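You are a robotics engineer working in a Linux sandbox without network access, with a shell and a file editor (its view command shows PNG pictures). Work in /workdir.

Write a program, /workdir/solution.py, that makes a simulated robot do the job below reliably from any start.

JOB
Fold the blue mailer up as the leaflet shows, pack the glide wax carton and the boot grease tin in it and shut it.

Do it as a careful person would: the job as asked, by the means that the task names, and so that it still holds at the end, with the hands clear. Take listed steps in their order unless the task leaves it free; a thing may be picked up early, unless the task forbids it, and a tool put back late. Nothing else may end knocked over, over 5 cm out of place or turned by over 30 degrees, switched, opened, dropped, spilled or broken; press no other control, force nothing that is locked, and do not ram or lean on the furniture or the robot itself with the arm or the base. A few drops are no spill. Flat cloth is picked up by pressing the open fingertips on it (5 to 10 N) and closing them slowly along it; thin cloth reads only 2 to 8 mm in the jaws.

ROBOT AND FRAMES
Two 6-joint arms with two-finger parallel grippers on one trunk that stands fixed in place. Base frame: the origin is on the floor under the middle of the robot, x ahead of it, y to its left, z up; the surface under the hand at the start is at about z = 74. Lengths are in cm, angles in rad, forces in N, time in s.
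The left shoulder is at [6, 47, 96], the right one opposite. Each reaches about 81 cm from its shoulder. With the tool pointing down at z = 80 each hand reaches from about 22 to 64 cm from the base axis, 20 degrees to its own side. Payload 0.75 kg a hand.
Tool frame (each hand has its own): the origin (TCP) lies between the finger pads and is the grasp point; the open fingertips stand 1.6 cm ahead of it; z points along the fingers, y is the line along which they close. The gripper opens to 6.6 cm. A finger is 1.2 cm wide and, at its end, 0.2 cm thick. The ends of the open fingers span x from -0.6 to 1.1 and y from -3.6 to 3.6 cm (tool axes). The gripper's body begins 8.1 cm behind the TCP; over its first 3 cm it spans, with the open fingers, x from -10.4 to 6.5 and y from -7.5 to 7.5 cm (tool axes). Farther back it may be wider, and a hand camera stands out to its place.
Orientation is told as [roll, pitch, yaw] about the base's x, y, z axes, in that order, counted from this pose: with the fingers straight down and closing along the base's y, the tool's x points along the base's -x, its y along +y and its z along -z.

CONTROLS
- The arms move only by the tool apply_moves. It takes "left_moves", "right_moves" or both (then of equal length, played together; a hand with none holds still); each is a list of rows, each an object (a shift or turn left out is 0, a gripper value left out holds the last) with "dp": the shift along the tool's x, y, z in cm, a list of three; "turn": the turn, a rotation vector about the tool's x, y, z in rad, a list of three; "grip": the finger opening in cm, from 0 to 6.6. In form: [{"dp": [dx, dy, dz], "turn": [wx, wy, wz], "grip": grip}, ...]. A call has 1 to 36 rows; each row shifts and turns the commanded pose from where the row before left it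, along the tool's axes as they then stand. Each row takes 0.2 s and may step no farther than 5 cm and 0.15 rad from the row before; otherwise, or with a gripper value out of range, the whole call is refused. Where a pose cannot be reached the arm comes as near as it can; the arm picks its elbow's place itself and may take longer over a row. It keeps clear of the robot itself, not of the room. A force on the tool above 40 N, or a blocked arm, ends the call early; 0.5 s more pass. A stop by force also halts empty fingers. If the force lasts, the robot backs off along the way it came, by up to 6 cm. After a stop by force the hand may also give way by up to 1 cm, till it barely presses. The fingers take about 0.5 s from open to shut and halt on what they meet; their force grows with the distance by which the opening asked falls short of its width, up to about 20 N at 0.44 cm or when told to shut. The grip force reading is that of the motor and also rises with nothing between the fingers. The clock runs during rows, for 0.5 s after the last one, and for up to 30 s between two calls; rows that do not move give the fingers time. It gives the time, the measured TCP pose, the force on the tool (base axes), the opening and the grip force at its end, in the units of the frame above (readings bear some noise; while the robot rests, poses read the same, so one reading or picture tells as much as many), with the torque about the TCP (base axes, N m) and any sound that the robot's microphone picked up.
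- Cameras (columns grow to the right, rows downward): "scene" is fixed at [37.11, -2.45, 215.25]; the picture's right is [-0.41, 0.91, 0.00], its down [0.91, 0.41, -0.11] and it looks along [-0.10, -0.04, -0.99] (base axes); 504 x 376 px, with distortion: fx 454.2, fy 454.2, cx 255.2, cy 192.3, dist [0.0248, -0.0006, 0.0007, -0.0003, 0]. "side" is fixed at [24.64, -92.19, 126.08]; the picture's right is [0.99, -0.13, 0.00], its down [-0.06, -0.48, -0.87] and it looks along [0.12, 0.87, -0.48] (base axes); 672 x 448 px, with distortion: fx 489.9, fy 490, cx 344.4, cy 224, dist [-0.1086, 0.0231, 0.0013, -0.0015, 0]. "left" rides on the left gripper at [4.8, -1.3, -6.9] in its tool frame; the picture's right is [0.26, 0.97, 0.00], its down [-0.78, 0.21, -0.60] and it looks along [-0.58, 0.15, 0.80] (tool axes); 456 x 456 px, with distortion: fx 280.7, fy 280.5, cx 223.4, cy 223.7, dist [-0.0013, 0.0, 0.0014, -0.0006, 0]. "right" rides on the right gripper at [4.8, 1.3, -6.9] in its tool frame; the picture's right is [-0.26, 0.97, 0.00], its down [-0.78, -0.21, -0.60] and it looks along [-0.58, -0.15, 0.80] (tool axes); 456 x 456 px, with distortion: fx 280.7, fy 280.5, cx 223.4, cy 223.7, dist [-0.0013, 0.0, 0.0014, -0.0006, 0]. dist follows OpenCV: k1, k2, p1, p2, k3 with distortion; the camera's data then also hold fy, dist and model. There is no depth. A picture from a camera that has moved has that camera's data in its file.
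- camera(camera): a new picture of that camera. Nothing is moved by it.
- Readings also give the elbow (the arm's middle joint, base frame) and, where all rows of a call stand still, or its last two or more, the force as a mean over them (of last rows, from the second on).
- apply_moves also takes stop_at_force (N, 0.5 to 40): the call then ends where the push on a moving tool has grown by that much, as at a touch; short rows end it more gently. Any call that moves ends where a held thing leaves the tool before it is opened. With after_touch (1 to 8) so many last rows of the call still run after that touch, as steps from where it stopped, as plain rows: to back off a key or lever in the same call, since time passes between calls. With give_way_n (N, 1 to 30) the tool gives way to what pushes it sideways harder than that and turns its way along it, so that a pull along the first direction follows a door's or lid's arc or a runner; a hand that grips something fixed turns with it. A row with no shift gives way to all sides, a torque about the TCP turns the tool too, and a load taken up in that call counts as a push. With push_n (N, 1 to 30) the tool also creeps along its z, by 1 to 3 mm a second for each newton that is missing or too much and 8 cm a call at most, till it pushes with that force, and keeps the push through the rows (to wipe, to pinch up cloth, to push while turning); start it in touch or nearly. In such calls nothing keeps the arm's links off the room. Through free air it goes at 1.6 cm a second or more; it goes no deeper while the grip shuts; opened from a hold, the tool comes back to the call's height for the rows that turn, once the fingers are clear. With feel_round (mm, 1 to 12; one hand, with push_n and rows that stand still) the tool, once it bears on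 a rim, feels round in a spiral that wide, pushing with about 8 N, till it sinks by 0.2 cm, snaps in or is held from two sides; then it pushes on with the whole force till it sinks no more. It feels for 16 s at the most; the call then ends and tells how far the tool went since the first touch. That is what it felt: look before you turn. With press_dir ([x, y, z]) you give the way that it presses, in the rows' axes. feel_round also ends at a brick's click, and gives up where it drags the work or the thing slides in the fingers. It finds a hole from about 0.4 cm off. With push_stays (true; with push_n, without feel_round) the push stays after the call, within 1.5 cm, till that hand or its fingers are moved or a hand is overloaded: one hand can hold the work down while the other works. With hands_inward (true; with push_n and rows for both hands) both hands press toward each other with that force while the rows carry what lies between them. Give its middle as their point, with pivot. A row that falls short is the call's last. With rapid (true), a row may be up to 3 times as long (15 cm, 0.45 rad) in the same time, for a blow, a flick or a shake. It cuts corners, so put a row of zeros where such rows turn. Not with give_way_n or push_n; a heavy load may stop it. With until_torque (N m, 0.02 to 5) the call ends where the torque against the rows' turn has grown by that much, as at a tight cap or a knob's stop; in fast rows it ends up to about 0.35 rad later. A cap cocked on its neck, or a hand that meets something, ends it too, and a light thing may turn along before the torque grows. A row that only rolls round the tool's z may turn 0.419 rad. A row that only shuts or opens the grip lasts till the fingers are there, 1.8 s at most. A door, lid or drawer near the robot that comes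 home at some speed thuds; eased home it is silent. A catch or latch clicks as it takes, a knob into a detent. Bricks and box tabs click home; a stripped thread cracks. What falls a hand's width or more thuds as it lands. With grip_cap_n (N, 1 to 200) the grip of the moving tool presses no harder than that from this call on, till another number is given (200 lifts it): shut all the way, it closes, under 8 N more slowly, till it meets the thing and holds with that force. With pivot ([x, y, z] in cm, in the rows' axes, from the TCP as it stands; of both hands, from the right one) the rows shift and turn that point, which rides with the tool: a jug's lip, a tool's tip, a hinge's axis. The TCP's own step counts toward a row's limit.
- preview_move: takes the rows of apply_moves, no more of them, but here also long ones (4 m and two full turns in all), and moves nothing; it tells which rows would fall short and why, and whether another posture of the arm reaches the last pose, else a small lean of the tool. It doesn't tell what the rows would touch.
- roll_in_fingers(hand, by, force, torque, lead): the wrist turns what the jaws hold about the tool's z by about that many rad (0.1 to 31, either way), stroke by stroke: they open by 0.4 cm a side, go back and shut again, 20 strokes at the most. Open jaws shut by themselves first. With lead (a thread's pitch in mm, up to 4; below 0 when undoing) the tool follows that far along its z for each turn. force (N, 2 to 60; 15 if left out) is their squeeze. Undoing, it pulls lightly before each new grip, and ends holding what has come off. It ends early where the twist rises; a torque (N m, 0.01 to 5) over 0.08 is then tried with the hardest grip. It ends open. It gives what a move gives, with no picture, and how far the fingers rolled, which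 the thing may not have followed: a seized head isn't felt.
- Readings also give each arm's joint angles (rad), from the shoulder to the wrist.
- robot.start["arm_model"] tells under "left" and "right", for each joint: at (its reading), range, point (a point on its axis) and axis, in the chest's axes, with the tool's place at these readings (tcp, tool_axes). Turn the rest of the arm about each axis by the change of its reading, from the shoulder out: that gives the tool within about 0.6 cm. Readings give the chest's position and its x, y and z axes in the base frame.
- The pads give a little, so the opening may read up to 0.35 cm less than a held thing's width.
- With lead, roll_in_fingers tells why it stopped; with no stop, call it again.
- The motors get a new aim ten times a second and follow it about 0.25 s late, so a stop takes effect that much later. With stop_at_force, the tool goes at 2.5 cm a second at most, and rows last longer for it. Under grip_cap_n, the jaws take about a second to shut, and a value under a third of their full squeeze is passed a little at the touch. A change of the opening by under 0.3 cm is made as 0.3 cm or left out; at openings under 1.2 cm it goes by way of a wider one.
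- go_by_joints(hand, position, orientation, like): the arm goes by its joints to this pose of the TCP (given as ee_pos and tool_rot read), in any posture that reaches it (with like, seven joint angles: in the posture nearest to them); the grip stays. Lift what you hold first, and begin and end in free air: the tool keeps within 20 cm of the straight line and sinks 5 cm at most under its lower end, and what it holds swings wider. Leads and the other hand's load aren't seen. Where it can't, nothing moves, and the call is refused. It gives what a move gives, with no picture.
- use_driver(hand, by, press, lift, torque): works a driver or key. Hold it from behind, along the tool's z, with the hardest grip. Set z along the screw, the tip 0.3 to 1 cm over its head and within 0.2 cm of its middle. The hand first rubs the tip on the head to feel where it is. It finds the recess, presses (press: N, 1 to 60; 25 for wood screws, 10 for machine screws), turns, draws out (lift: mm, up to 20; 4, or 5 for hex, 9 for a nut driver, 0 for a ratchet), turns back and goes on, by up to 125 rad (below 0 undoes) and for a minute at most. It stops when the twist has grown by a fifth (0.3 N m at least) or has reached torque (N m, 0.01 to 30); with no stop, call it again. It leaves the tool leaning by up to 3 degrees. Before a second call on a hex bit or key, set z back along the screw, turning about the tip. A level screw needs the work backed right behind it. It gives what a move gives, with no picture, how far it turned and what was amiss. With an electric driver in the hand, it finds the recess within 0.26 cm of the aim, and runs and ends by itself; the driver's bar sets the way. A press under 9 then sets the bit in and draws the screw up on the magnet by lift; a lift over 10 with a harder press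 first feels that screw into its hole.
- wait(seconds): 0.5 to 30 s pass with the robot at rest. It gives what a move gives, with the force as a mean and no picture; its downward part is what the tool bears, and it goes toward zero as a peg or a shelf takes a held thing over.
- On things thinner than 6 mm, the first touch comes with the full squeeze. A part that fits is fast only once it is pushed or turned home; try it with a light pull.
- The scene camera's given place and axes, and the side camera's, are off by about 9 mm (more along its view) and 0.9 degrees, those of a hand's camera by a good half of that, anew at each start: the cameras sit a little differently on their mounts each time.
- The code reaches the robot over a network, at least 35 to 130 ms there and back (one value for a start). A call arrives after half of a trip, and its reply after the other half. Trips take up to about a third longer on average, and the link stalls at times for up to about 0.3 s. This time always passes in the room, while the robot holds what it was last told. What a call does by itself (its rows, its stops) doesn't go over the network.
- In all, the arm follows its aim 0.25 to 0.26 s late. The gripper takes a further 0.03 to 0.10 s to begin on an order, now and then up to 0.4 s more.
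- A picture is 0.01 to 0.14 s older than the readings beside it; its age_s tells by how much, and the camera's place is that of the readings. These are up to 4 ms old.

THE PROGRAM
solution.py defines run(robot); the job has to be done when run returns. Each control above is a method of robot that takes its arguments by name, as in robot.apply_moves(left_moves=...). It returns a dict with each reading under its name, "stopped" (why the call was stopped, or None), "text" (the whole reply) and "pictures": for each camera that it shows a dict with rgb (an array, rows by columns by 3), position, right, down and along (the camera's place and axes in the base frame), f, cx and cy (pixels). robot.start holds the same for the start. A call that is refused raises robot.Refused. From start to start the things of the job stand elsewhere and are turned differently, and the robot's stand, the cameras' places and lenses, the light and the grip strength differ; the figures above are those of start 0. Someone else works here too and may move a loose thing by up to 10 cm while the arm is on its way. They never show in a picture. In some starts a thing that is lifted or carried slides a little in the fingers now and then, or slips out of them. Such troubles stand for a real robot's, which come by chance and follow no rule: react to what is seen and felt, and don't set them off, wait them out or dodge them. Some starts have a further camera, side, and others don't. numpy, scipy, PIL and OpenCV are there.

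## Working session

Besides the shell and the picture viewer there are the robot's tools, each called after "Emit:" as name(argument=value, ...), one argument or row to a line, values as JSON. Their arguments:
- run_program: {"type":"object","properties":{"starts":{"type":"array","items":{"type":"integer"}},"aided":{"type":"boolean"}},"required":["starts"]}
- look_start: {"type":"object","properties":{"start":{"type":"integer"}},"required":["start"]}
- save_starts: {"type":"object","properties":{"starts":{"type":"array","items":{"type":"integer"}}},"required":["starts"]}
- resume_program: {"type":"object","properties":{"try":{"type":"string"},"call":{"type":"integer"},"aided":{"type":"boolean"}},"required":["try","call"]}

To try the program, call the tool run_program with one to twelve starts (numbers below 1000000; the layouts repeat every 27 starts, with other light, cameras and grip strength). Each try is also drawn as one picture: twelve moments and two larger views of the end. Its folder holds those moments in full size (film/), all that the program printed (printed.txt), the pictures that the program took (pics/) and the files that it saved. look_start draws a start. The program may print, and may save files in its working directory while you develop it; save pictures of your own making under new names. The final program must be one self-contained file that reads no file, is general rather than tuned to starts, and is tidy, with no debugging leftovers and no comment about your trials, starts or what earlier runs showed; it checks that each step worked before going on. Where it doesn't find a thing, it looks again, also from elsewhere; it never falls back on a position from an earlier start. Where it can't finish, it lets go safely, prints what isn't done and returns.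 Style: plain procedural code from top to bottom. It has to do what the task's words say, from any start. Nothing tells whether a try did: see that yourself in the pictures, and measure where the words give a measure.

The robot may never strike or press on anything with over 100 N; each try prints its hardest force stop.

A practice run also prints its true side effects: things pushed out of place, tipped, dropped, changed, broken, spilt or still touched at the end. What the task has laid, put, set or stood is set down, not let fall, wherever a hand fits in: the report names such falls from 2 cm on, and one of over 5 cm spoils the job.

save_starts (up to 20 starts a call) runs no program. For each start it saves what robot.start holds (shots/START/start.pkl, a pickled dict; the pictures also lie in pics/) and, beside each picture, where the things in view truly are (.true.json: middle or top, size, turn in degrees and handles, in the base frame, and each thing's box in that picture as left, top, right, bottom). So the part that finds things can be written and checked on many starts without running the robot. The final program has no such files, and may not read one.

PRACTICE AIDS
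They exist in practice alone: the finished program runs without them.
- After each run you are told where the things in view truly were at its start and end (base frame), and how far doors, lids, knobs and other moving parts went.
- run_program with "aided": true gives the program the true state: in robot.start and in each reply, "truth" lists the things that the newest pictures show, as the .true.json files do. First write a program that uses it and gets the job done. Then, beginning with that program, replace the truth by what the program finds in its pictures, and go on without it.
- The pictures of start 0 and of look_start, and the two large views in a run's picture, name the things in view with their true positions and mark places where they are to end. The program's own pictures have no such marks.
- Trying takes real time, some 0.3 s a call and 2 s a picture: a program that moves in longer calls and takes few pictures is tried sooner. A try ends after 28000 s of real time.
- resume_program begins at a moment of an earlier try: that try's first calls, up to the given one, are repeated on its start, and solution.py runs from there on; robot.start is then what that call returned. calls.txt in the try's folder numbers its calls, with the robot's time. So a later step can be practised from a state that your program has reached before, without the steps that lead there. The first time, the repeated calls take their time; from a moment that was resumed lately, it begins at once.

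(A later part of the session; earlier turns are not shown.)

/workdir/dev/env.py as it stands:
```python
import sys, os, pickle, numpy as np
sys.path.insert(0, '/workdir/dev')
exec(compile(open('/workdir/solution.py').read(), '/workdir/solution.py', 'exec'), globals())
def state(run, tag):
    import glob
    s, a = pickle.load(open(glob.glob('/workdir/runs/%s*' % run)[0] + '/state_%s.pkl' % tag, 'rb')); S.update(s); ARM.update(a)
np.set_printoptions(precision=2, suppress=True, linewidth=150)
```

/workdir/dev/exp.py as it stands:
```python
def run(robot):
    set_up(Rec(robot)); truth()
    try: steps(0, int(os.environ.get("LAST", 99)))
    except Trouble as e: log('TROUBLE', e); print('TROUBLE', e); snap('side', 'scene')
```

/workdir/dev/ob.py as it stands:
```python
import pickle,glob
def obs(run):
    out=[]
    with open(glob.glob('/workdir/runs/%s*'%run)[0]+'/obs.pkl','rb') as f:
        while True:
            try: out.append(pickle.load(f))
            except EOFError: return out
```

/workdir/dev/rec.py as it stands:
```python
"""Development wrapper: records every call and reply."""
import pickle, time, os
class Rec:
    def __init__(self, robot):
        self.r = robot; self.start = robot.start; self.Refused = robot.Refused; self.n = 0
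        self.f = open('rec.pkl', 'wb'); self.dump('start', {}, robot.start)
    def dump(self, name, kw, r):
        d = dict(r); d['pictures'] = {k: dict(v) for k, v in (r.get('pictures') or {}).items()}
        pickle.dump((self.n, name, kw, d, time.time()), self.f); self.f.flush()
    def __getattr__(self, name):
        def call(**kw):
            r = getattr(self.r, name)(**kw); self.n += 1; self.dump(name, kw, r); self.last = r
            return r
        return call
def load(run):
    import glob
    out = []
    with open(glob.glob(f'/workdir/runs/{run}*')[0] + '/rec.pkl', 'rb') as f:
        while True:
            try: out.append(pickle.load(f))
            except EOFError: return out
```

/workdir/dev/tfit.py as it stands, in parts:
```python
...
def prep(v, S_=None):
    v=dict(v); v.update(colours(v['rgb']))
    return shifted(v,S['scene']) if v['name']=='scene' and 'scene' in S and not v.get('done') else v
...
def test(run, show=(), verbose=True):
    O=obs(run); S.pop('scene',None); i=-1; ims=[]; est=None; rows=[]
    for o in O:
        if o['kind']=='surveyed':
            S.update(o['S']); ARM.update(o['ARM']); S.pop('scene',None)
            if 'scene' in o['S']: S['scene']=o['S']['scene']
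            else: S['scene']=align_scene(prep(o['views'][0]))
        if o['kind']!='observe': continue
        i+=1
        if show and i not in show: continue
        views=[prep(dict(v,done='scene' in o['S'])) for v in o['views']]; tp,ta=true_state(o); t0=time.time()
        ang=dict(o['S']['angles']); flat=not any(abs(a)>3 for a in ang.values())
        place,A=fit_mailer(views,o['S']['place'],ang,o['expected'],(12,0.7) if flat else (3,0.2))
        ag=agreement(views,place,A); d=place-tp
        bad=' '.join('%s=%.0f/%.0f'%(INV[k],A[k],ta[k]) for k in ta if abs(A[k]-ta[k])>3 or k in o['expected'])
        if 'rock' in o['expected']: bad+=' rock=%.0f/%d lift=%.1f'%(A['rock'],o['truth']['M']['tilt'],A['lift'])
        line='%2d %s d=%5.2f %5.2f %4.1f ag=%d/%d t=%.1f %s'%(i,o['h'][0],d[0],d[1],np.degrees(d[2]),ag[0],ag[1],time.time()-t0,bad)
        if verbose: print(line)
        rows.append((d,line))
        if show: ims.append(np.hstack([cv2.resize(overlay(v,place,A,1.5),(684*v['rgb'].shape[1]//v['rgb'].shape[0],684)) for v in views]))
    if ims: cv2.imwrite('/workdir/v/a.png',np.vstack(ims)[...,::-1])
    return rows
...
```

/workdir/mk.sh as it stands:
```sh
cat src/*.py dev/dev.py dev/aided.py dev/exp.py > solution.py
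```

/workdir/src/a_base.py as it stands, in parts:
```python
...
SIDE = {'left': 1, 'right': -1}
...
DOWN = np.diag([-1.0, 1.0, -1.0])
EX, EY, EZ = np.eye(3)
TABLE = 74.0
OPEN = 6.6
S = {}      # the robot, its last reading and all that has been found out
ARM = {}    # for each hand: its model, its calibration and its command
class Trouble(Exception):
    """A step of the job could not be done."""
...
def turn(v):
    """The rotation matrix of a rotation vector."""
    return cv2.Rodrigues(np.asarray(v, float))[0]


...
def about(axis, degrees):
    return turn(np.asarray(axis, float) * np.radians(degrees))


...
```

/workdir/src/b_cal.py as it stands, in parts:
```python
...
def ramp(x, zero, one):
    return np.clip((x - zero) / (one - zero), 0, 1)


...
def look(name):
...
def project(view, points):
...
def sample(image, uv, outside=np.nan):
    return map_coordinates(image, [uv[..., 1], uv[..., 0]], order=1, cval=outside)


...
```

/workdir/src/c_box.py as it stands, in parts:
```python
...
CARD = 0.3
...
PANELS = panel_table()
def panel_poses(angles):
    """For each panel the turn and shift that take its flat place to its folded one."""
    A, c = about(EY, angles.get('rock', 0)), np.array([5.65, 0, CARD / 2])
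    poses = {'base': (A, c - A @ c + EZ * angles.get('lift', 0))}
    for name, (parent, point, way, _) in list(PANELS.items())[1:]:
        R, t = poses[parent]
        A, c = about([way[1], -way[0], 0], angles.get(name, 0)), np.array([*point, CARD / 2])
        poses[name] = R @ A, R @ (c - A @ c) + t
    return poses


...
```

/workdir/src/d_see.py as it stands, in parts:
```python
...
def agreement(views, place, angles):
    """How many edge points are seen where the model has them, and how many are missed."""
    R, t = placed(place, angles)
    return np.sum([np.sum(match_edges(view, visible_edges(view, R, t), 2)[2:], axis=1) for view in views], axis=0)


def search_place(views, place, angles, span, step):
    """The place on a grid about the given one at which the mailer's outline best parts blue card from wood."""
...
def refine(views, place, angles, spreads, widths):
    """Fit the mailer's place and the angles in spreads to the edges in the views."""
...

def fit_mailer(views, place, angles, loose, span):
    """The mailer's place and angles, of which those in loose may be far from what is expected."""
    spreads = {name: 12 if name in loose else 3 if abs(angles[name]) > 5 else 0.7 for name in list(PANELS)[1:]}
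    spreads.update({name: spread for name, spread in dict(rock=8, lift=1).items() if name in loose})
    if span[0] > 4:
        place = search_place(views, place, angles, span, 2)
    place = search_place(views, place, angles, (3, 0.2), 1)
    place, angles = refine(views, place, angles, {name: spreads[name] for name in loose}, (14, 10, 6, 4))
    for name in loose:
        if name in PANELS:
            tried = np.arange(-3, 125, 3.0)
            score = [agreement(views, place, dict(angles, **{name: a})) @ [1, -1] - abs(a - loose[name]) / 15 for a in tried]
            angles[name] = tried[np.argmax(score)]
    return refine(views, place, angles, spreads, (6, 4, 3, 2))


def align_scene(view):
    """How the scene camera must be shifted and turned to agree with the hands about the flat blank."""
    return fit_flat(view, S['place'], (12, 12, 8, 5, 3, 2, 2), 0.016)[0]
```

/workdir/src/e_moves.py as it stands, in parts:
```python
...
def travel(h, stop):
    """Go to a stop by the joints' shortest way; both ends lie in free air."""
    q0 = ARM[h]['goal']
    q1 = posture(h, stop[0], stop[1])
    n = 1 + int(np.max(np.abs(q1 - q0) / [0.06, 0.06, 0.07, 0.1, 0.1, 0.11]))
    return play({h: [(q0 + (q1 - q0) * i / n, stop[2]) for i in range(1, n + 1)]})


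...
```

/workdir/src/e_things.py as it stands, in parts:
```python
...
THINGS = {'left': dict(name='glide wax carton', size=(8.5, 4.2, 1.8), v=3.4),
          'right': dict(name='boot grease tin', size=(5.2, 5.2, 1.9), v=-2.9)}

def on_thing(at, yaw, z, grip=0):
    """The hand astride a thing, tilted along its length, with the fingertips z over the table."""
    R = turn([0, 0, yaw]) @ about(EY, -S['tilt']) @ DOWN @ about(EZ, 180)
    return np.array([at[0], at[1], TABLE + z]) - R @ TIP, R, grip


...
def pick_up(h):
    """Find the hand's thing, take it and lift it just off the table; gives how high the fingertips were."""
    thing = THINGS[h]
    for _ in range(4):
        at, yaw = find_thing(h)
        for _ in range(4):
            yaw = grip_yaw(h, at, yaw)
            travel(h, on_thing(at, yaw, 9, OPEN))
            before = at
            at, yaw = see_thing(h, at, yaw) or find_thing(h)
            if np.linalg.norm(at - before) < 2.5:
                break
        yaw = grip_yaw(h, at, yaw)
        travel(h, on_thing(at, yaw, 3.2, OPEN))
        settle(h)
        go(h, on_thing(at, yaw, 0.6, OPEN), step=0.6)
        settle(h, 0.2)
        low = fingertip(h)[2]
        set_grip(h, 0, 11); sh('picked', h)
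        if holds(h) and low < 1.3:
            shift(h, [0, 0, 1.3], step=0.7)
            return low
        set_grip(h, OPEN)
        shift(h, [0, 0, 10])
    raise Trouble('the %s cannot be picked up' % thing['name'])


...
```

View /workdir/v/a.png

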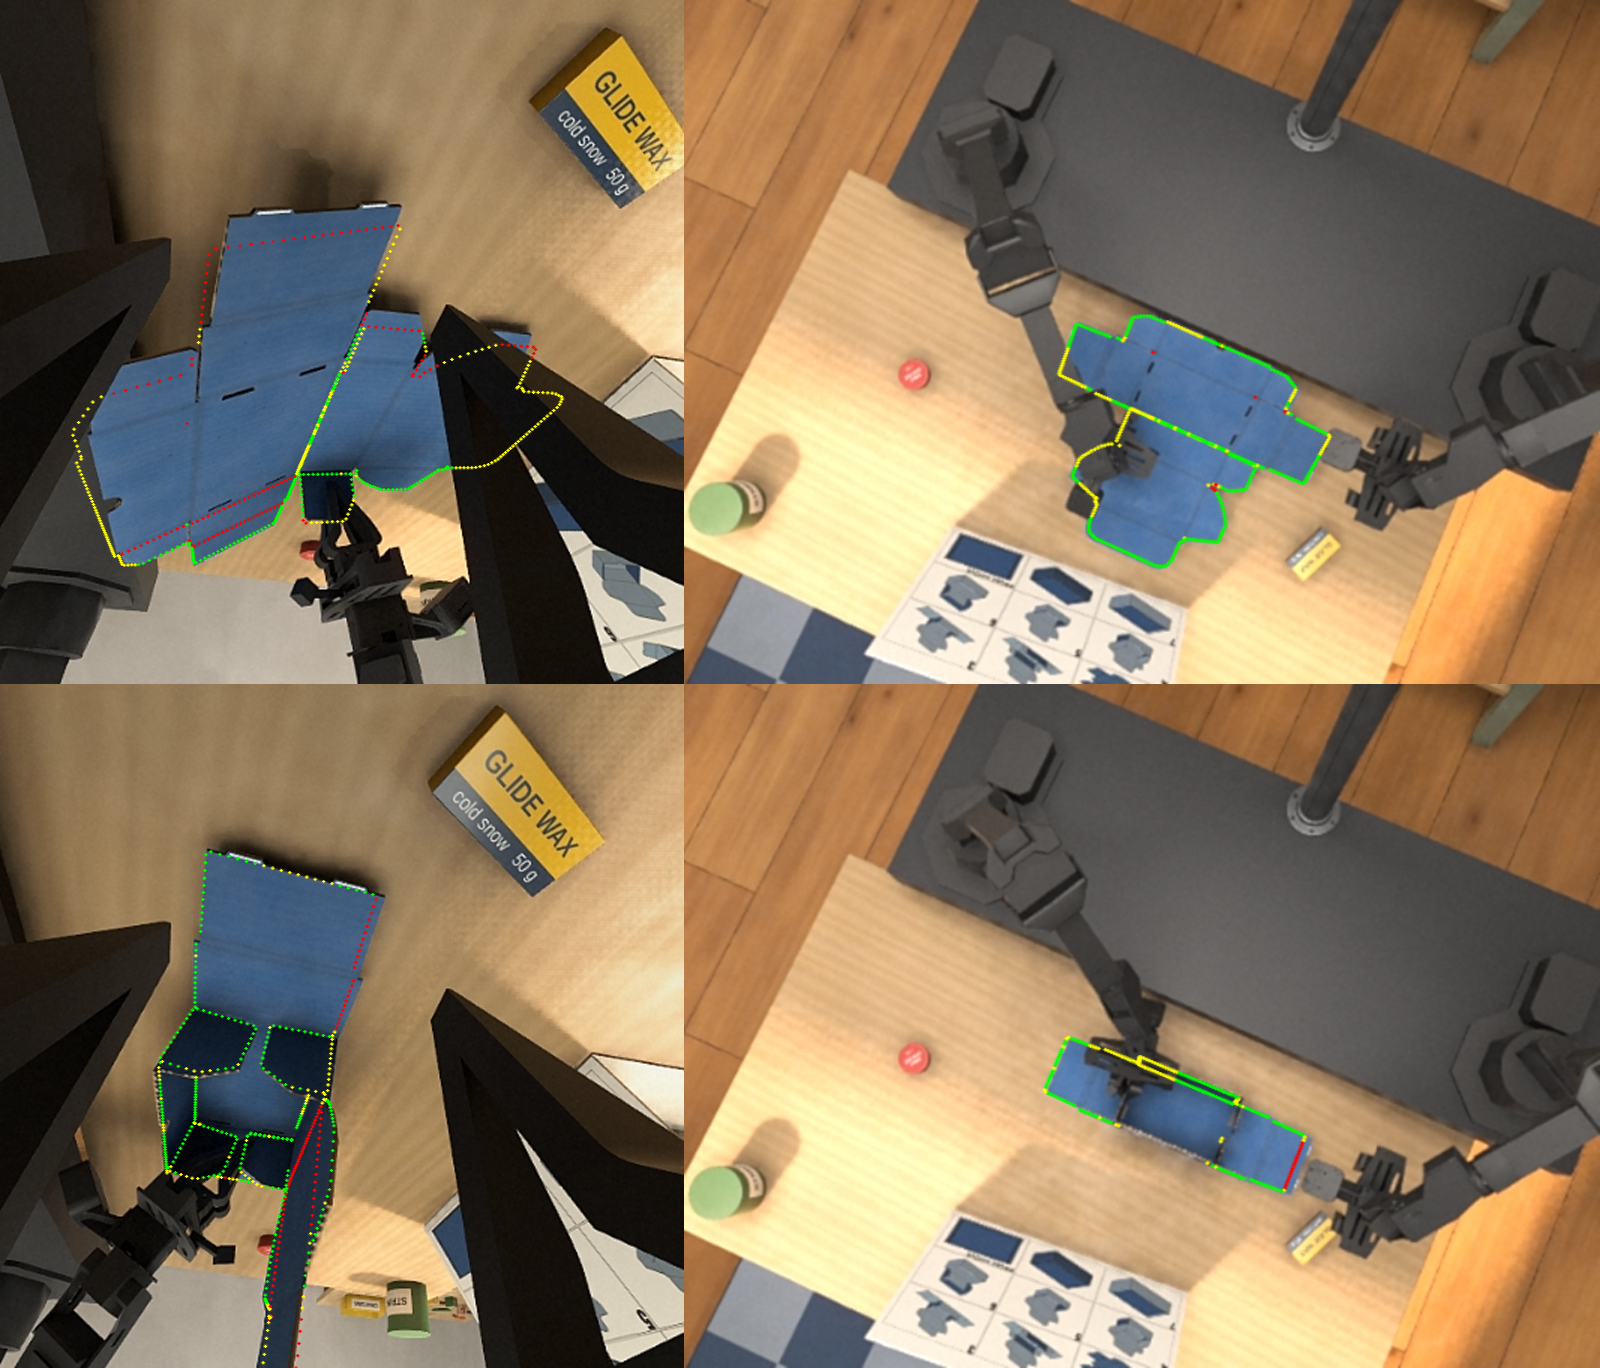

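```bash
cd /workdir && python3 - <<'EOF'
p='/workdir/src/c_box.py'; s=open(p).read()
s=s.replace("A, c = about(EY, angles.get('rock', 0)), np.array([5.65, 0, CARD / 2])","A, c = about(EX, angles.get('heel', 0)) @ about(EY, angles.get('rock', 0)), np.array([5.65, 0, CARD / 2])")
open(p,'w').write(s)
p='/workdir/src/d_see.py'; s=open(p).read()
a=s.index('def fit_mailer'); b=s.index('def align_scene')
s=s[:a]+'''def fit_mailer(views, place, angles, loose, span):
    """The mailer's place and angles, of which those in loose may be far from what is expected."""
    spreads = {name: 12 if name in loose else 3 if abs(angles[name]) > 5 else 0.7 for name in list(PANELS)[1:]}
    tilts = dict(rock=8, heel=8, lift=1.5) if 'rock' in loose else dict(rock=0.7, heel=1.5, lift=0.2)
    angles = dict(angles, **{name: loose.get(name, 0) for name in tilts})
    if span[0] > 4:
        place = search_place(views, place, angles, span, 2)
    place = search_place(views, place, angles, (3, 0.2), 1)
    coarse = {name: spread for name, spread in spreads.items() if spread > 1}
    place, angles = refine(views, place, angles, {**coarse, **tilts}, (24, 16, 10, 6, 4)[0 if 'rock' in loose else 1:])
    for name in loose:
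        if name in PANELS:
            tried = np.arange(-3, 125, 3.0)
            score = [agreement(views, place, dict(angles, **{name: a})) @ [1, -1] - abs(a - loose[name]) / 15 for a in tried]
            angles[name] = tried[np.argmax(score)]
    return refine(views, place, angles, {**spreads, **tilts}, (6, 4, 3, 2))


'''+s[b:]
open(p,'w').write(s)
p='/workdir/dev/tfit.py'; s=open(p).read()
s=s.replace("        line='%2d","        if abs(A['heel'])>1 or abs(A['lift'])>0.2: bad+=' heel=%.1f lift=%.1f t%d'%(A['heel'],A['lift'],o['truth']['M']['tilt'])\n        line='%2d")
open(p,'w').write(s)
EOF
./mk.sh; for r in 054_start0 054_start2 054_start15 054_start25; do python3 dev/tfit.py $r > v/$r.txt & if [ $r = 054_start2 ]; then wait; fi; done; wait; tail -n 30 v/054_start*.txt
```

```text
==> v/054_start0.txt <==
 0 r d=-0.04 -0.05 -0.0 ag=528/16 t=0.3 
 1 r d=-0.08  0.00  0.3 ag=515/15 t=0.3 
 2 r d=-0.09  0.02  0.1 ag=455/11 t=0.3 
 3 r d= 0.01 -0.04  0.1 ag=469/18 t=0.7 rbe=11/13
 4 r d=-0.07 -0.06  0.1 ag=490/10 t=0.7 rbe=90/90
 5 r d=-0.07 -0.05  0.3 ag=514/10 t=0.2 
 6 l d=-0.12  0.15 -0.1 ag=495/63 t=0.8 B=23/24
 7 l d=-1.07  0.12  0.5 ag=488/88 t=0.3 rbe=90/87 rock=34/34 lift=3.8 heel=-3.0 lift=3.8 t34
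 8 r d=-0.06  0.13  0.2 ag=617/102 t=1.2 B=20/22 F=88/88
 9 r d=-0.01  0.09  0.1 ag=600/78 t=0.8 rfe=89/88
10 l d=-0.16  0.20 -0.1 ag=624/89 t=0.3 
11 l d=-0.14  0.23 -0.1 ag=620/75 t=0.8 lfe=88/86
12 l d=-0.12  0.21 -0.1 ag=629/65 t=0.9 lbe=82/82
13 l d=-0.22  0.18 -0.1 ag=665/65 t=0.8 B=31/33
14 l d=-0.15  0.16 -0.2 ag=677/46 t=0.8 B=40/42
15 r d= 0.06  0.05  0.0 ag=527/38 t=0.7 F=81/81 heel=0.4 lift=0.2 t0
16 l d=-0.14  0.12 -0.4 ag=483/92 t=0.3 rfe=88/84 heel=2.3 lift=0.5 t2
17 l d=-0.16  0.23 -0.1 ag=493/48 t=0.7 rfe=84/88 heel=0.9 lift=0.2 t1

==> v/054_start15.txt <==
 0 r d= 0.07 -0.03  0.1 ag=429/78 t=0.3 
 1 r d=-0.03  0.14  0.3 ag=491/31 t=0.3 
 2 r d=-0.03  0.15  0.4 ag=441/26 t=0.3 
 3 r d=-0.01  0.08  0.2 ag=461/38 t=0.7 rbe=15/17
 4 r d=-0.03  0.12  0.3 ag=498/25 t=0.7 rbe=92/91
 5 r d=-0.11  0.07  0.4 ag=499/18 t=0.2 
 6 l d= 0.05  0.20  0.7 ag=414/52 t=0.7 B=18/19 heel=-0.3 lift=0.3 t0
 7 r d= 0.00  0.03 -0.1 ag=457/31 t=0.3 
 8 l d=-0.09  0.24 -0.0 ag=577/61 t=0.8 B=25/26 heel=-0.6 lift=0.2 t0
 9 l d=-1.14  0.12  0.2 ag=447/119 t=0.3  rock=36/36 lift=3.9 heel=-3.5 lift=3.9 t36
10 r d=-0.21  0.08  0.4 ag=737/82 t=1.3 B=26/28 F=87/88
11 r d=-0.17  0.23  0.2 ag=811/62 t=0.8 rfe=87/86
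12 l d=-0.13  0.29  0.2 ag=807/72 t=0.3 
13 l d=-0.08  0.25  0.1 ag=795/48 t=0.9 lfe=90/92 heel=-0.5 lift=0.3 t0
14 l d=-0.04  0.29  0.0 ag=810/41 t=0.8 lbe=89/89
15 l d=-0.13  0.22  0.1 ag=830/34 t=0.8 B=35/36
16 l d=-0.12  0.17  0.0 ag=752/66 t=0.9 B=43/44
17 r d=-0.06  0.14 -0.2 ag=642/101 t=0.9 rbe=81/85 F=82/82
18 l d=-0.19  0.30 -0.1 ag=664/102 t=0.3  heel=0.4 lift=0.3 t1
19 l d=-0.06  0.32  0.4 ag=617/58 t=0.8 rfe=84/88

==> v/054_start2.txt <==
 0 r d=-0.08 -0.16 -0.2 ag=492/30 t=0.3 
 1 r d=-0.15 -0.27 -0.2 ag=532/41 t=0.3 
 2 r d=-0.11 -0.30 -0.6 ag=497/11 t=0.3 
 3 r d=-0.11 -0.34 -0.5 ag=490/12 t=0.3 
 4 r d=-0.22 -0.34 -0.7 ag=436/12 t=0.3 
 5 r d=-0.19 -0.35 -0.6 ag=451/24 t=0.7 rbe=15/18
 6 r d=-0.18 -0.24 -0.7 ag=484/16 t=0.7 rbe=87/88 heel=-0.0 lift=0.3 t0
 7 r d=-0.15 -0.35 -0.8 ag=485/19 t=0.3 
 8 l d= 0.10 -0.02 -0.7 ag=440/49 t=0.8 B=29/29
 9 l d=-1.20 -0.08 -0.9 ag=559/145 t=0.3 rbe=91/88 rock=38/38 lift=3.9 heel=-2.0 lift=3.9 t38
10 r d=-0.20 -0.44 -0.6 ag=544/101 t=1.2 B=26/27 F=87/87 heel=-0.1 lift=0.2 t0
11 r d=-0.09 -0.22 -0.5 ag=582/86 t=0.8 rfe=90/88 heel=0.1 lift=0.2 t0
12 l d= 0.05 -0.04 -0.8 ag=585/95 t=0.3 
13 l d=-0.01 -0.07 -0.7 ag=610/70 t=0.8 lfe=92/91
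14 l d=-0.09 -0.21 -0.7 ag=645/63 t=0.9 lbe=86/86
15 l d=-0.09 -0.10 -0.9 ag=616/68 t=0.7 B=35/36
16 l d= 0.02 -0.18 -0.7 ag=611/56 t=0.8 B=43/44
17 r d=-0.05 -0.28 -0.3 ag=681/49 t=0.8 F=82/81 heel=0.2 lift=0.3 t0
18 l d=-0.00 -0.24 -0.2 ag=702/159 t=0.3 rfe=88/84 heel=0.7 lift=0.4 t1
19 l d=-0.02 -0.36 -0.9 ag=683/140 t=0.8 rfe=84/87 lbe=85/89

==> v/054_start25.txt <==
 0 r d= 0.16  0.05 -0.1 ag=396/18 t=0.3 
 1 r d= 0.18  0.11 -0.1 ag=480/25 t=0.3 
 2 r d= 0.18  0.13 -0.1 ag=420/25 t=0.3 
 3 r d= 0.24  0.12  0.1 ag=421/35 t=0.7 rbe=18/19
 4 r d= 0.16  0.14  0.1 ag=463/26 t=0.7 rbe=91/89
 5 r d= 0.20  0.15 -0.3 ag=482/25 t=0.2 
 6 l d= 0.15 -0.03  0.2 ag=527/89 t=0.7 B=27/28 heel=-0.3 lift=0.3 t0
 7 l d=-1.05 -0.24  0.5 ag=450/100 t=0.3  rock=37/37 lift=3.8 heel=-3.7 lift=3.8 t37
 8 r d= 0.04  0.19 -0.0 ag=733/86 t=1.3 B=22/25 F=87/86
 9 r d= 0.03  0.30  0.1 ag=731/78 t=0.8 rfe=88/87
10 l d= 0.03  0.17  0.0 ag=721/86 t=0.3  heel=-0.2 lift=0.2 t0
11 l d= 0.03  0.11 -0.1 ag=729/84 t=0.8 lfe=87/88
12 l d= 0.03  0.06  0.2 ag=747/65 t=0.9 lbe=81/82 heel=-0.2 lift=0.2 t0
13 l d=-0.03  0.05 -0.1 ag=801/44 t=0.9 B=32/34
14 l d= 0.01  0.16 -0.0 ag=798/110 t=0.8 B=41/43
15 r d= 0.06  0.23 -0.2 ag=693/61 t=0.9 F=82/81 heel=0.5 lift=0.2 t0
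16 l d=-0.00  0.11 -0.2 ag=562/53 t=0.3  heel=2.3 lift=0.5 t2
17 l d= 0.00  0.14  0.5 ag=559/17 t=0.7 rfe=84/88
```

```bash
cd /workdir && python3 - <<'EOF'
import sys; sys.path.insert(0,'/workdir/dev')
from ob import obs
import numpy as np, cv2
T=[]
for r in ('054_start0','054_start15','054_start2','054_start25','048_start24','049_start18'):
    O=obs(r)
    for kind,h in (('find','left'),('see','left'),('find','right'),('see','right')):
        o=[o for o in O if o['kind']==kind and o['h']==h]
        im=cv2.resize(o[0]['views'][0]['rgb'],(228,228),interpolation=cv2.INTER_AREA).copy() if o else np.zeros((228,228,3),np.uint8)
        cv2.putText(im,r[4:]+' '+kind,(3,12),0,0.4,(0,0,255),1); T.append(im)
cv2.imwrite('/workdir/v/a.png',np.vstack([np.hstack(T[i:i+8]) for i in range(0,len(T),8)])[...,::-1])
EOF
```

```text
(no output)
```

View /workdir/v/a.png

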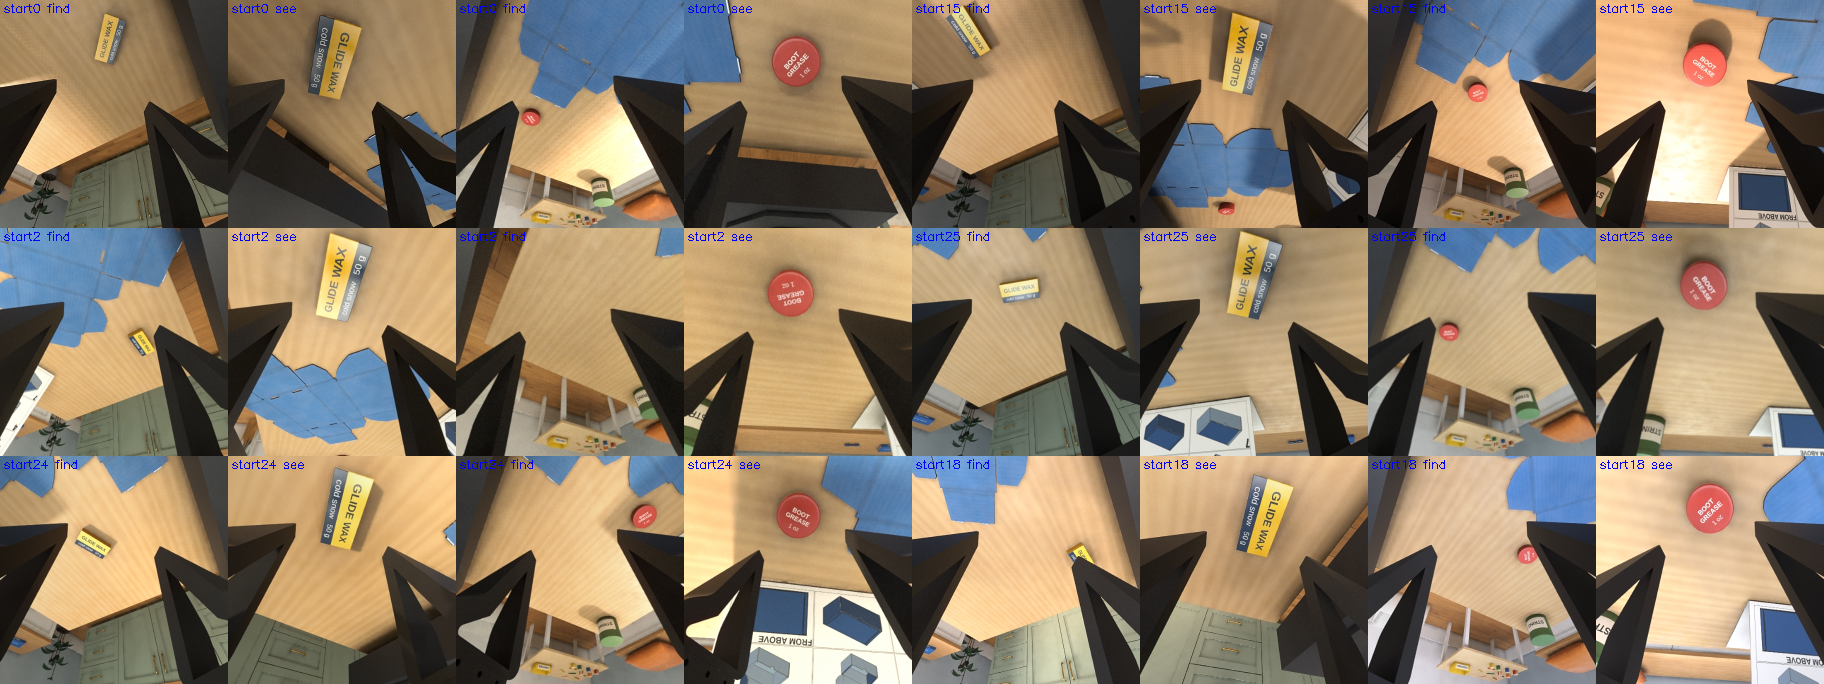

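```bash
cd /workdir && python3 - <<'EOF'
p='src/e_things.py'; s=open(p).read()
s=s.replace('''def on_thing(at, yaw, z, grip=0):''','''def thing_hue(h, view):
    """Where a picture shows the carton's yellow or the tin's red."""
    blue, green = view['blue'], view['green']
    if h == 'left':
        hue = ramp(green + 0.22 * blue, 0.01, 0.06) * ramp(blue / 2 + green, 0.08, 0.02) * ramp(blue, -0.35, -0.5)
    else:
        hue = ramp(green, -0.1, -0.2) * ramp(blue, -0.25, -0.4)
    return hue * ramp(view['bright'], 3.4, 3.7)


def spot_thing(h, views, low, high):
    """The place between two corners where the thing's colour shows over the largest area, and that area."""
    grid = np.stack(np.meshgrid(*[np.arange(a, b, 0.25) for a, b in zip(low, high)], [TABLE + 1.9]), -1)[:, :, 0]
    hue = np.max([sample(thing_hue(h, view), project(view, grid), 0) for view in views], axis=0)
    area = 2 * np.pi * 2.2 ** 2 * cv2.GaussianBlur(hue, (0, 0), 2.2 / 0.25, borderType=cv2.BORDER_CONSTANT)
    return grid.reshape(-1, 3)[area.argmax(), :2], area.max()


def fit_thing(h, views, at):
    """The place and turn at which the thing's outline takes in the most of its colour and the least wood."""
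    length, width, high = THINGS[h]['size']
    rim = np.radians(np.arange(0, 360, 15))
    foot = np.c_[np.cos(rim), np.sin(rim)] if length == width else np.array([[1, 1], [1, -1], [-1, -1], [-1, 1]])
    corners = np.array([[a * length / 2, b * width / 2, z] for a, b in foot for z in (0, high)])
    worth = [thing_hue(h, view) * (0.8 + 1.2 * view['wood']) + 0.2 - 1.2 * view['wood'] for view in views]

    def score(x):
        total = 0
        for view, image in zip(views, worth):
            uv = project(view, corners @ turn([0, 0, x[2]]).T + [x[0], x[1], TABLE])
            mask = cv2.fillConvexPoly(np.zeros(image.shape, np.uint8), cv2.convexHull(np.int32(16 * uv)), 1, shift=4)
            total += image[mask > 0].sum()
        return total
    yaws = [0.4] if length == width else np.arange(-1.5, 1.6, 0.2)
    x = max([np.r_[at + [a, b], yaw] for a in (-1, 0, 1) for b in (-1, 0, 1) for yaw in yaws], key=score)
    moves = np.vstack([np.zeros(3), np.eye(3), -np.eye(3)]) * [1, 1, 0.25 * (length != width)]
    for step in (0.6, 0.6, 0.6, 0.3, 0.3, 0.3, 0.15, 0.15, 0.15, 0.07, 0.07, 0.07):
        x = max(x + step * moves, key=score)
    return x[:2], x[2]


def see_thing(h, at):
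    """The thing's place and turn, if the hand's camera has it in view near the given place."""
    views = [look(h)]
    at, area = spot_thing(h, views, at - 14, at + 14); dump('see', views=views, h=h, at=at, area=area)
    return fit_thing(h, views, at) if area > 4 else None


def find_thing(h):
    """Look over the table for the hand's thing, from one place after another."""
    s = SIDE[h]
    for x, d, yaw in ((30, 20, 40), (36, 40, 0), (30, 8, 10), (34, 30, -60), (32, 50, -90)):
        travel(h, (np.array([x, s * d, TABLE + 27]), DOWN @ about(EZ, -s * yaw), OPEN))
        views = [look(h), look('scene')]
        at, area = spot_thing(h, views, [18, s * 28 - 36], [68, s * 28 + 36]); dump('find', views=views, h=h, at=at, area=area)
        if area > 5:
            return fit_thing(h, views, at)
    raise Trouble('the %s is not to be seen' % THINGS[h]['name'])


def on_thing(at, yaw, z, grip=0):''')
s=s.replace("see_thing(h, at, yaw) or","see_thing(h, at) or")
open(p,'w').write(s)
EOF
./mk.sh; cat > dev/tthing.py <<'EOF'
__name__='x'; exec(open('/workdir/dev/tfit.py').read())
import glob
for run in sys.argv[1:]:
    O=obs(run); S.pop('scene',None); out=[]
    for o in O:
        if o['kind']=='surveyed':
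            S.update(o['S']); ARM.update(o['ARM'])
            if 'scene' not in o['S']: S.pop('scene',None); S['scene']=align_scene(prep(o['views'][0]))
        if o['kind'] not in('find','see'): continue
        h=o['h']; s=SIDE[h]; views=[prep(dict(v,done='scene' in o['S'])) for v in o['views']]
        t=o['truth']['gwc' if h=='left' else 'bgt']; tp=np.array(t['centre'][:2])+o['S']['gauge'][:2]
        at,area=spot_thing(h,views,*(([18,s*28-36],[68,s*28+36]) if o['kind']=='find' else (tp-14,tp+14)))
        # second best
        t0=time.time(); p,yaw=fit_thing(h,views,at)
        e=(np.degrees(yaw)-t['yaw']+90)%180-90 if h=='left' else 0
        out.append('%s%s a%.0f %.1f,%.1f,%.0f'%(o['kind'][0],h[0],area,*(p-tp),e))
    print(run,' | '.join(out))
EOF
python3 dev/tthing.py 054_start0 054_start2 054_start15 054_start25 048_start24 048_start10 049_start18 049_start10
```

```text
054_start0 fl a9 -0.0,0.4,0 | fl a9 -0.0,0.3,1 | sl a8 -0.1,0.1,0 | fl a16 0.0,0.5,2 | fr a17 -0.1,-0.5,0 | fr a17 -0.1,-0.4,0 | sr a13 -0.3,-0.1,0 | fr a18 0.0,-0.7,0 | sr a13 -0.2,-0.1,0 | fr a17 0.1,-0.7,0
054_start2 fl a15 0.1,0.4,-2 | fl a15 -0.0,0.5,-2 | sl a9 -0.0,-0.0,-0 | fl a18 0.1,0.2,-0 | fr a11 3.7,1.5,0 | fr a11 3.7,1.6,0 | sr a13 0.1,-0.3,0 | fr a15 0.2,-0.9,0
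054_start15 fl a16 -0.2,0.4,2 | fl a16 -0.0,0.4,-0 | sl a11 -0.3,0.2,1 | fl a17 -0.5,0.5,2 | fr a18 0.5,-0.1,0 | fr a18 0.5,-0.4,0 | sr a13 0.4,0.1,0 | fr a17 0.3,-0.1,0
054_start25 fl a16 -0.3,0.4,1 | fl a16 -0.3,0.4,1 | sl a7 -0.2,0.2,2 | fl a18 -0.3,0.6,1 | fr a18 0.7,-0.4,0 | fr a17 0.6,-0.4,0 | sr a13 0.7,0.0,0 | fr a18 0.7,-0.2,0
048_start24 fl a14 0.2,0.1,-2 | fl a14 0.2,0.1,-0 | sl a12 0.1,0.1,-0 | fl a13 0.5,0.2,0 | fr a16 0.1,-0.1,0 | fr a16 0.1,-0.2,0 | sr a14 0.1,-0.2,0 | fr a15 0.0,-0.3,0
048_start10 fl a15 0.3,0.7,-1 | fl a15 0.2,0.6,-2 | sl a12 -0.0,0.1,-1 | fl a19 0.5,0.2,1 | fr a17 0.4,-0.4,0 | fr a17 0.2,-0.4,0 | sr a14 0.1,0.0,0 | fr a16 0.2,-0.4,0
049_start18 fl a16 -0.1,0.9,-2 | fl a16 -0.1,0.9,-1 | sl a13 -0.2,0.4,-0 | fl a18 0.3,0.7,-0 | fr a14 0.3,-0.4,0 | fr a14 0.4,-0.4,0 | sr a13 0.1,0.1,0 | fr a14 0.2,-0.2,0
049_start10 fl a15 0.3,0.6,1 | fl a15 0.3,0.7,-1 | sl a12 -0.0,0.1,-1 | fl a18 0.3,0.4,-1 | fr a17 0.2,-0.3,0 | fr a17 0.2,-0.3,0 | sr a14 0.1,0.1,0 | fr a17 0.4,-0.4,0
```

```bash
cd /workdir && grep -h " cal \|gauge" runs/05[0-5]*/log.txt | paste - - | cut -c1-100 | sort -u -k3 | head -30; cat dev/resurvey.py; cat dev/fake.py
```

```text
51 cal 21 0.73 [22.773,-2.811,0.083]	51 gauge [0.473,0.389,0.013]
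51 cal 21 0.75 [22.742,-2.844,0.083]	51 gauge [0.442,0.356,0.013]
51 cal 22 0.68 [22.75,-2.879,0.083]	51 gauge [0.45,0.321,0.013]
51 cal 22 0.69 [22.739,-2.839,0.083]	51 gauge [0.439,0.361,0.013]
51 cal 22 0.74 [22.764,-2.791,0.084]	51 gauge [0.464,0.409,0.014]
52 cal 22 0.77 [33.564,10.816,0.672]	52 gauge [-0.536,-0.084,0.008]
52 cal 22 0.78 [33.564,10.832,0.672]	52 gauge [-0.536,-0.068,0.009]
52 cal 22 0.78 [34.166,-5.72,-0.685]	52 gauge [-0.334,-0.02,-0.005]
51 cal 22 0.82 [23.933,-11.641,0.058]	51 gauge [0.033,0.159,0.006]
52 cal 22 0.82 [33.495,10.901,0.672]	52 gauge [-0.605,0.001,0.009]
51 cal 22 0.83 [23.895,-11.634,0.059]	51 gauge [-0.005,0.166,0.006]
52 cal 22 0.83 [33.504,10.886,0.672]	52 gauge [-0.596,-0.014,0.009]
51 cal 22 0.85 [32.423,-15.145,0.084]	51 gauge [0.023,-0.245,-0.003]
51 cal 22 0.86 [23.885,-11.667,0.059]	51 gauge [-0.015,0.133,0.007]
51 cal 22 0.87 [23.939,-11.694,0.058]	51 gauge [0.039,0.106,0.006]
51 cal 22 0.87 [32.5,-15.141,0.085]	51 gauge [0.1,-0.241,-0.002]
51 cal 22 0.89 [23.912,-11.641,0.059]	51 gauge [0.012,0.159,0.007]
51 cal 22 0.9 [32.449,-15.143,0.085]	51 gauge [0.049,-0.243,-0.001]
52 cal 22 0.91 [33.567,10.949,0.673]	52 gauge [-0.533,0.049,0.01]
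51 cal 22 3.88 [30.122,2.168,-0.681]	51 gauge [-0.478,-0.032,-0.004]
import sys,pickle; sys.path.insert(0,'dev')
from rec import load
exec(open('dev/env.py').read())
class Rb: pass
def replay(run, place=None):
    R=load(run); rb=Rb(); rb.start=R[0][3]; set_up(rb)
    obs=pickle.load(open('runs/%s/obs.pkl'%run,'rb')); place=obs['S']['place'] if place is None else place
    views={h:[] for h in HANDS}
    for n,name,kw,d,t in R[1:]:
        if name in('apply_moves','wait'): S['now']=d
        if name=='camera' and kw['camera'] in HANDS and len(views['right'])<len(SURVEY):
            h=kw['camera']; v=view_of(d['pictures'][h],*hand_camera(h,joints(h))); v.update(name=h,q={k:joints(k) for k in HANDS}); views[h].append(v)
    return views,place
if __name__=='__main__':
    views,place=replay(sys.argv[1]); sights=[];mounts={}
    for h in HANDS:
        for v in views[h]:
            x,info,e,c=fit_flat(v,place); print(h,np.round(x[:3],1),np.round(np.degrees(x[3:]),1),round(e,2),c)
            s=sight_of(h,v,place)
            if s: sights.append(s)
        m,info=fit_mount(h,views[h]); print('mount',m); mounts[h]=m,whitener(info,[0.06]*3+[0.002]*3)
    print(calibrate(sights,mounts,place))
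"""Kinematic stand-in: python3 dev/fake.py RUN CALL  (dry-runs solution.py from that recorded reply)"""
import sys, os, copy, pickle, numpy as np
sys.path.insert(0, '/workdir/dev')
from rec import load
G = {}; os.environ['FAKE'] = '1'
exec(compile(open('/workdir/solution.py').read(), '/workdir/solution.py', 'exec'), G)
class Fake:
    class Refused(Exception): pass
    def __init__(s, start):
        s.start = start; s.now = dict(start); s.cmd = {}; s.q = {}; s.pics = dict(start.get('pictures') or {})
    def init(s):
        if not s.cmd:
            for h in G['HANDS']:
                s.q[h] = np.array(s.now[h + '_joint angles'])[G['JOINTS']]; s.cmd[h] = G['ARM'][h]['sent']
    def put(s, h):
        a = G['ARM'][h]; q = a['goal'].copy()
        p, R = G['true_chain'](h, q)[:2]; g = a['grip']
        low = min((p + R @ [0.3, k * g / 2, 1.64])[2] for k in (-1, 1))
        if low < 74.15: q = G['solve_arm'](h, p + [0, 0, 74.15 - low], R, q)[0]
        j = np.zeros(7); j[G['JOINTS']] = q; p, R = G['chain'](h, q)[:2]
        s.now = dict(s.now); s.now.update({h + '_joint angles': j.tolist(), h + '_ee_pos': p.tolist(), h + '_opening': g, 'stopped': None,
            h + '_tool_rot': G['Rotation'].from_matrix(R @ G['DOWN']).as_euler('xyz').tolist()})
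    def apply_moves(s, **kw):
        for h in G['HANDS']:
            if h + '_moves' in kw: s.put(h)
        return s.now
    def go_by_joints(s, hand, **kw): s.put(hand); return s.now
    def wait(s, **kw): return s.now
    def camera(s, camera): return dict(s.now, pictures=s.pics)
if __name__ == '__main__':
    import glob, json
    r = {}
    if sys.argv[1] == 'start':
        r = pickle.load(open('/workdir/shots/%s/start.pkl' % sys.argv[2], 'rb')); T = {}
        for f in glob.glob('/workdir/shots/%s/pics/*.true.json' % sys.argv[2]):
            j = json.load(open(f)); T.update({t['name']: t for t in (j if isinstance(j, list) else j['things'])})
        r['truth'] = list(T.values()); rec = []
    else: rec = load(sys.argv[1])
    for x in rec:
        if x[0] <= int(sys.argv[2]): r.update({k: v for k, v in x[3].items() if v is not None and not (isinstance(v, (list, dict)) and not v)}, stopped=None)
    d = '/tmp/fake%s' % sys.argv[2]; os.makedirs(d, exist_ok=True); os.chdir(d); open('log.txt', 'w')
    try: G['run'](Fake(r))
    finally: print(''.join(l for l in open('log.txt') if len(sys.argv) > 3 or 'near' in l or 'wrist' in l or 'SAVED' in l or '==' in l or 'TROUBLE' in l))
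    print('dry run ok')
```

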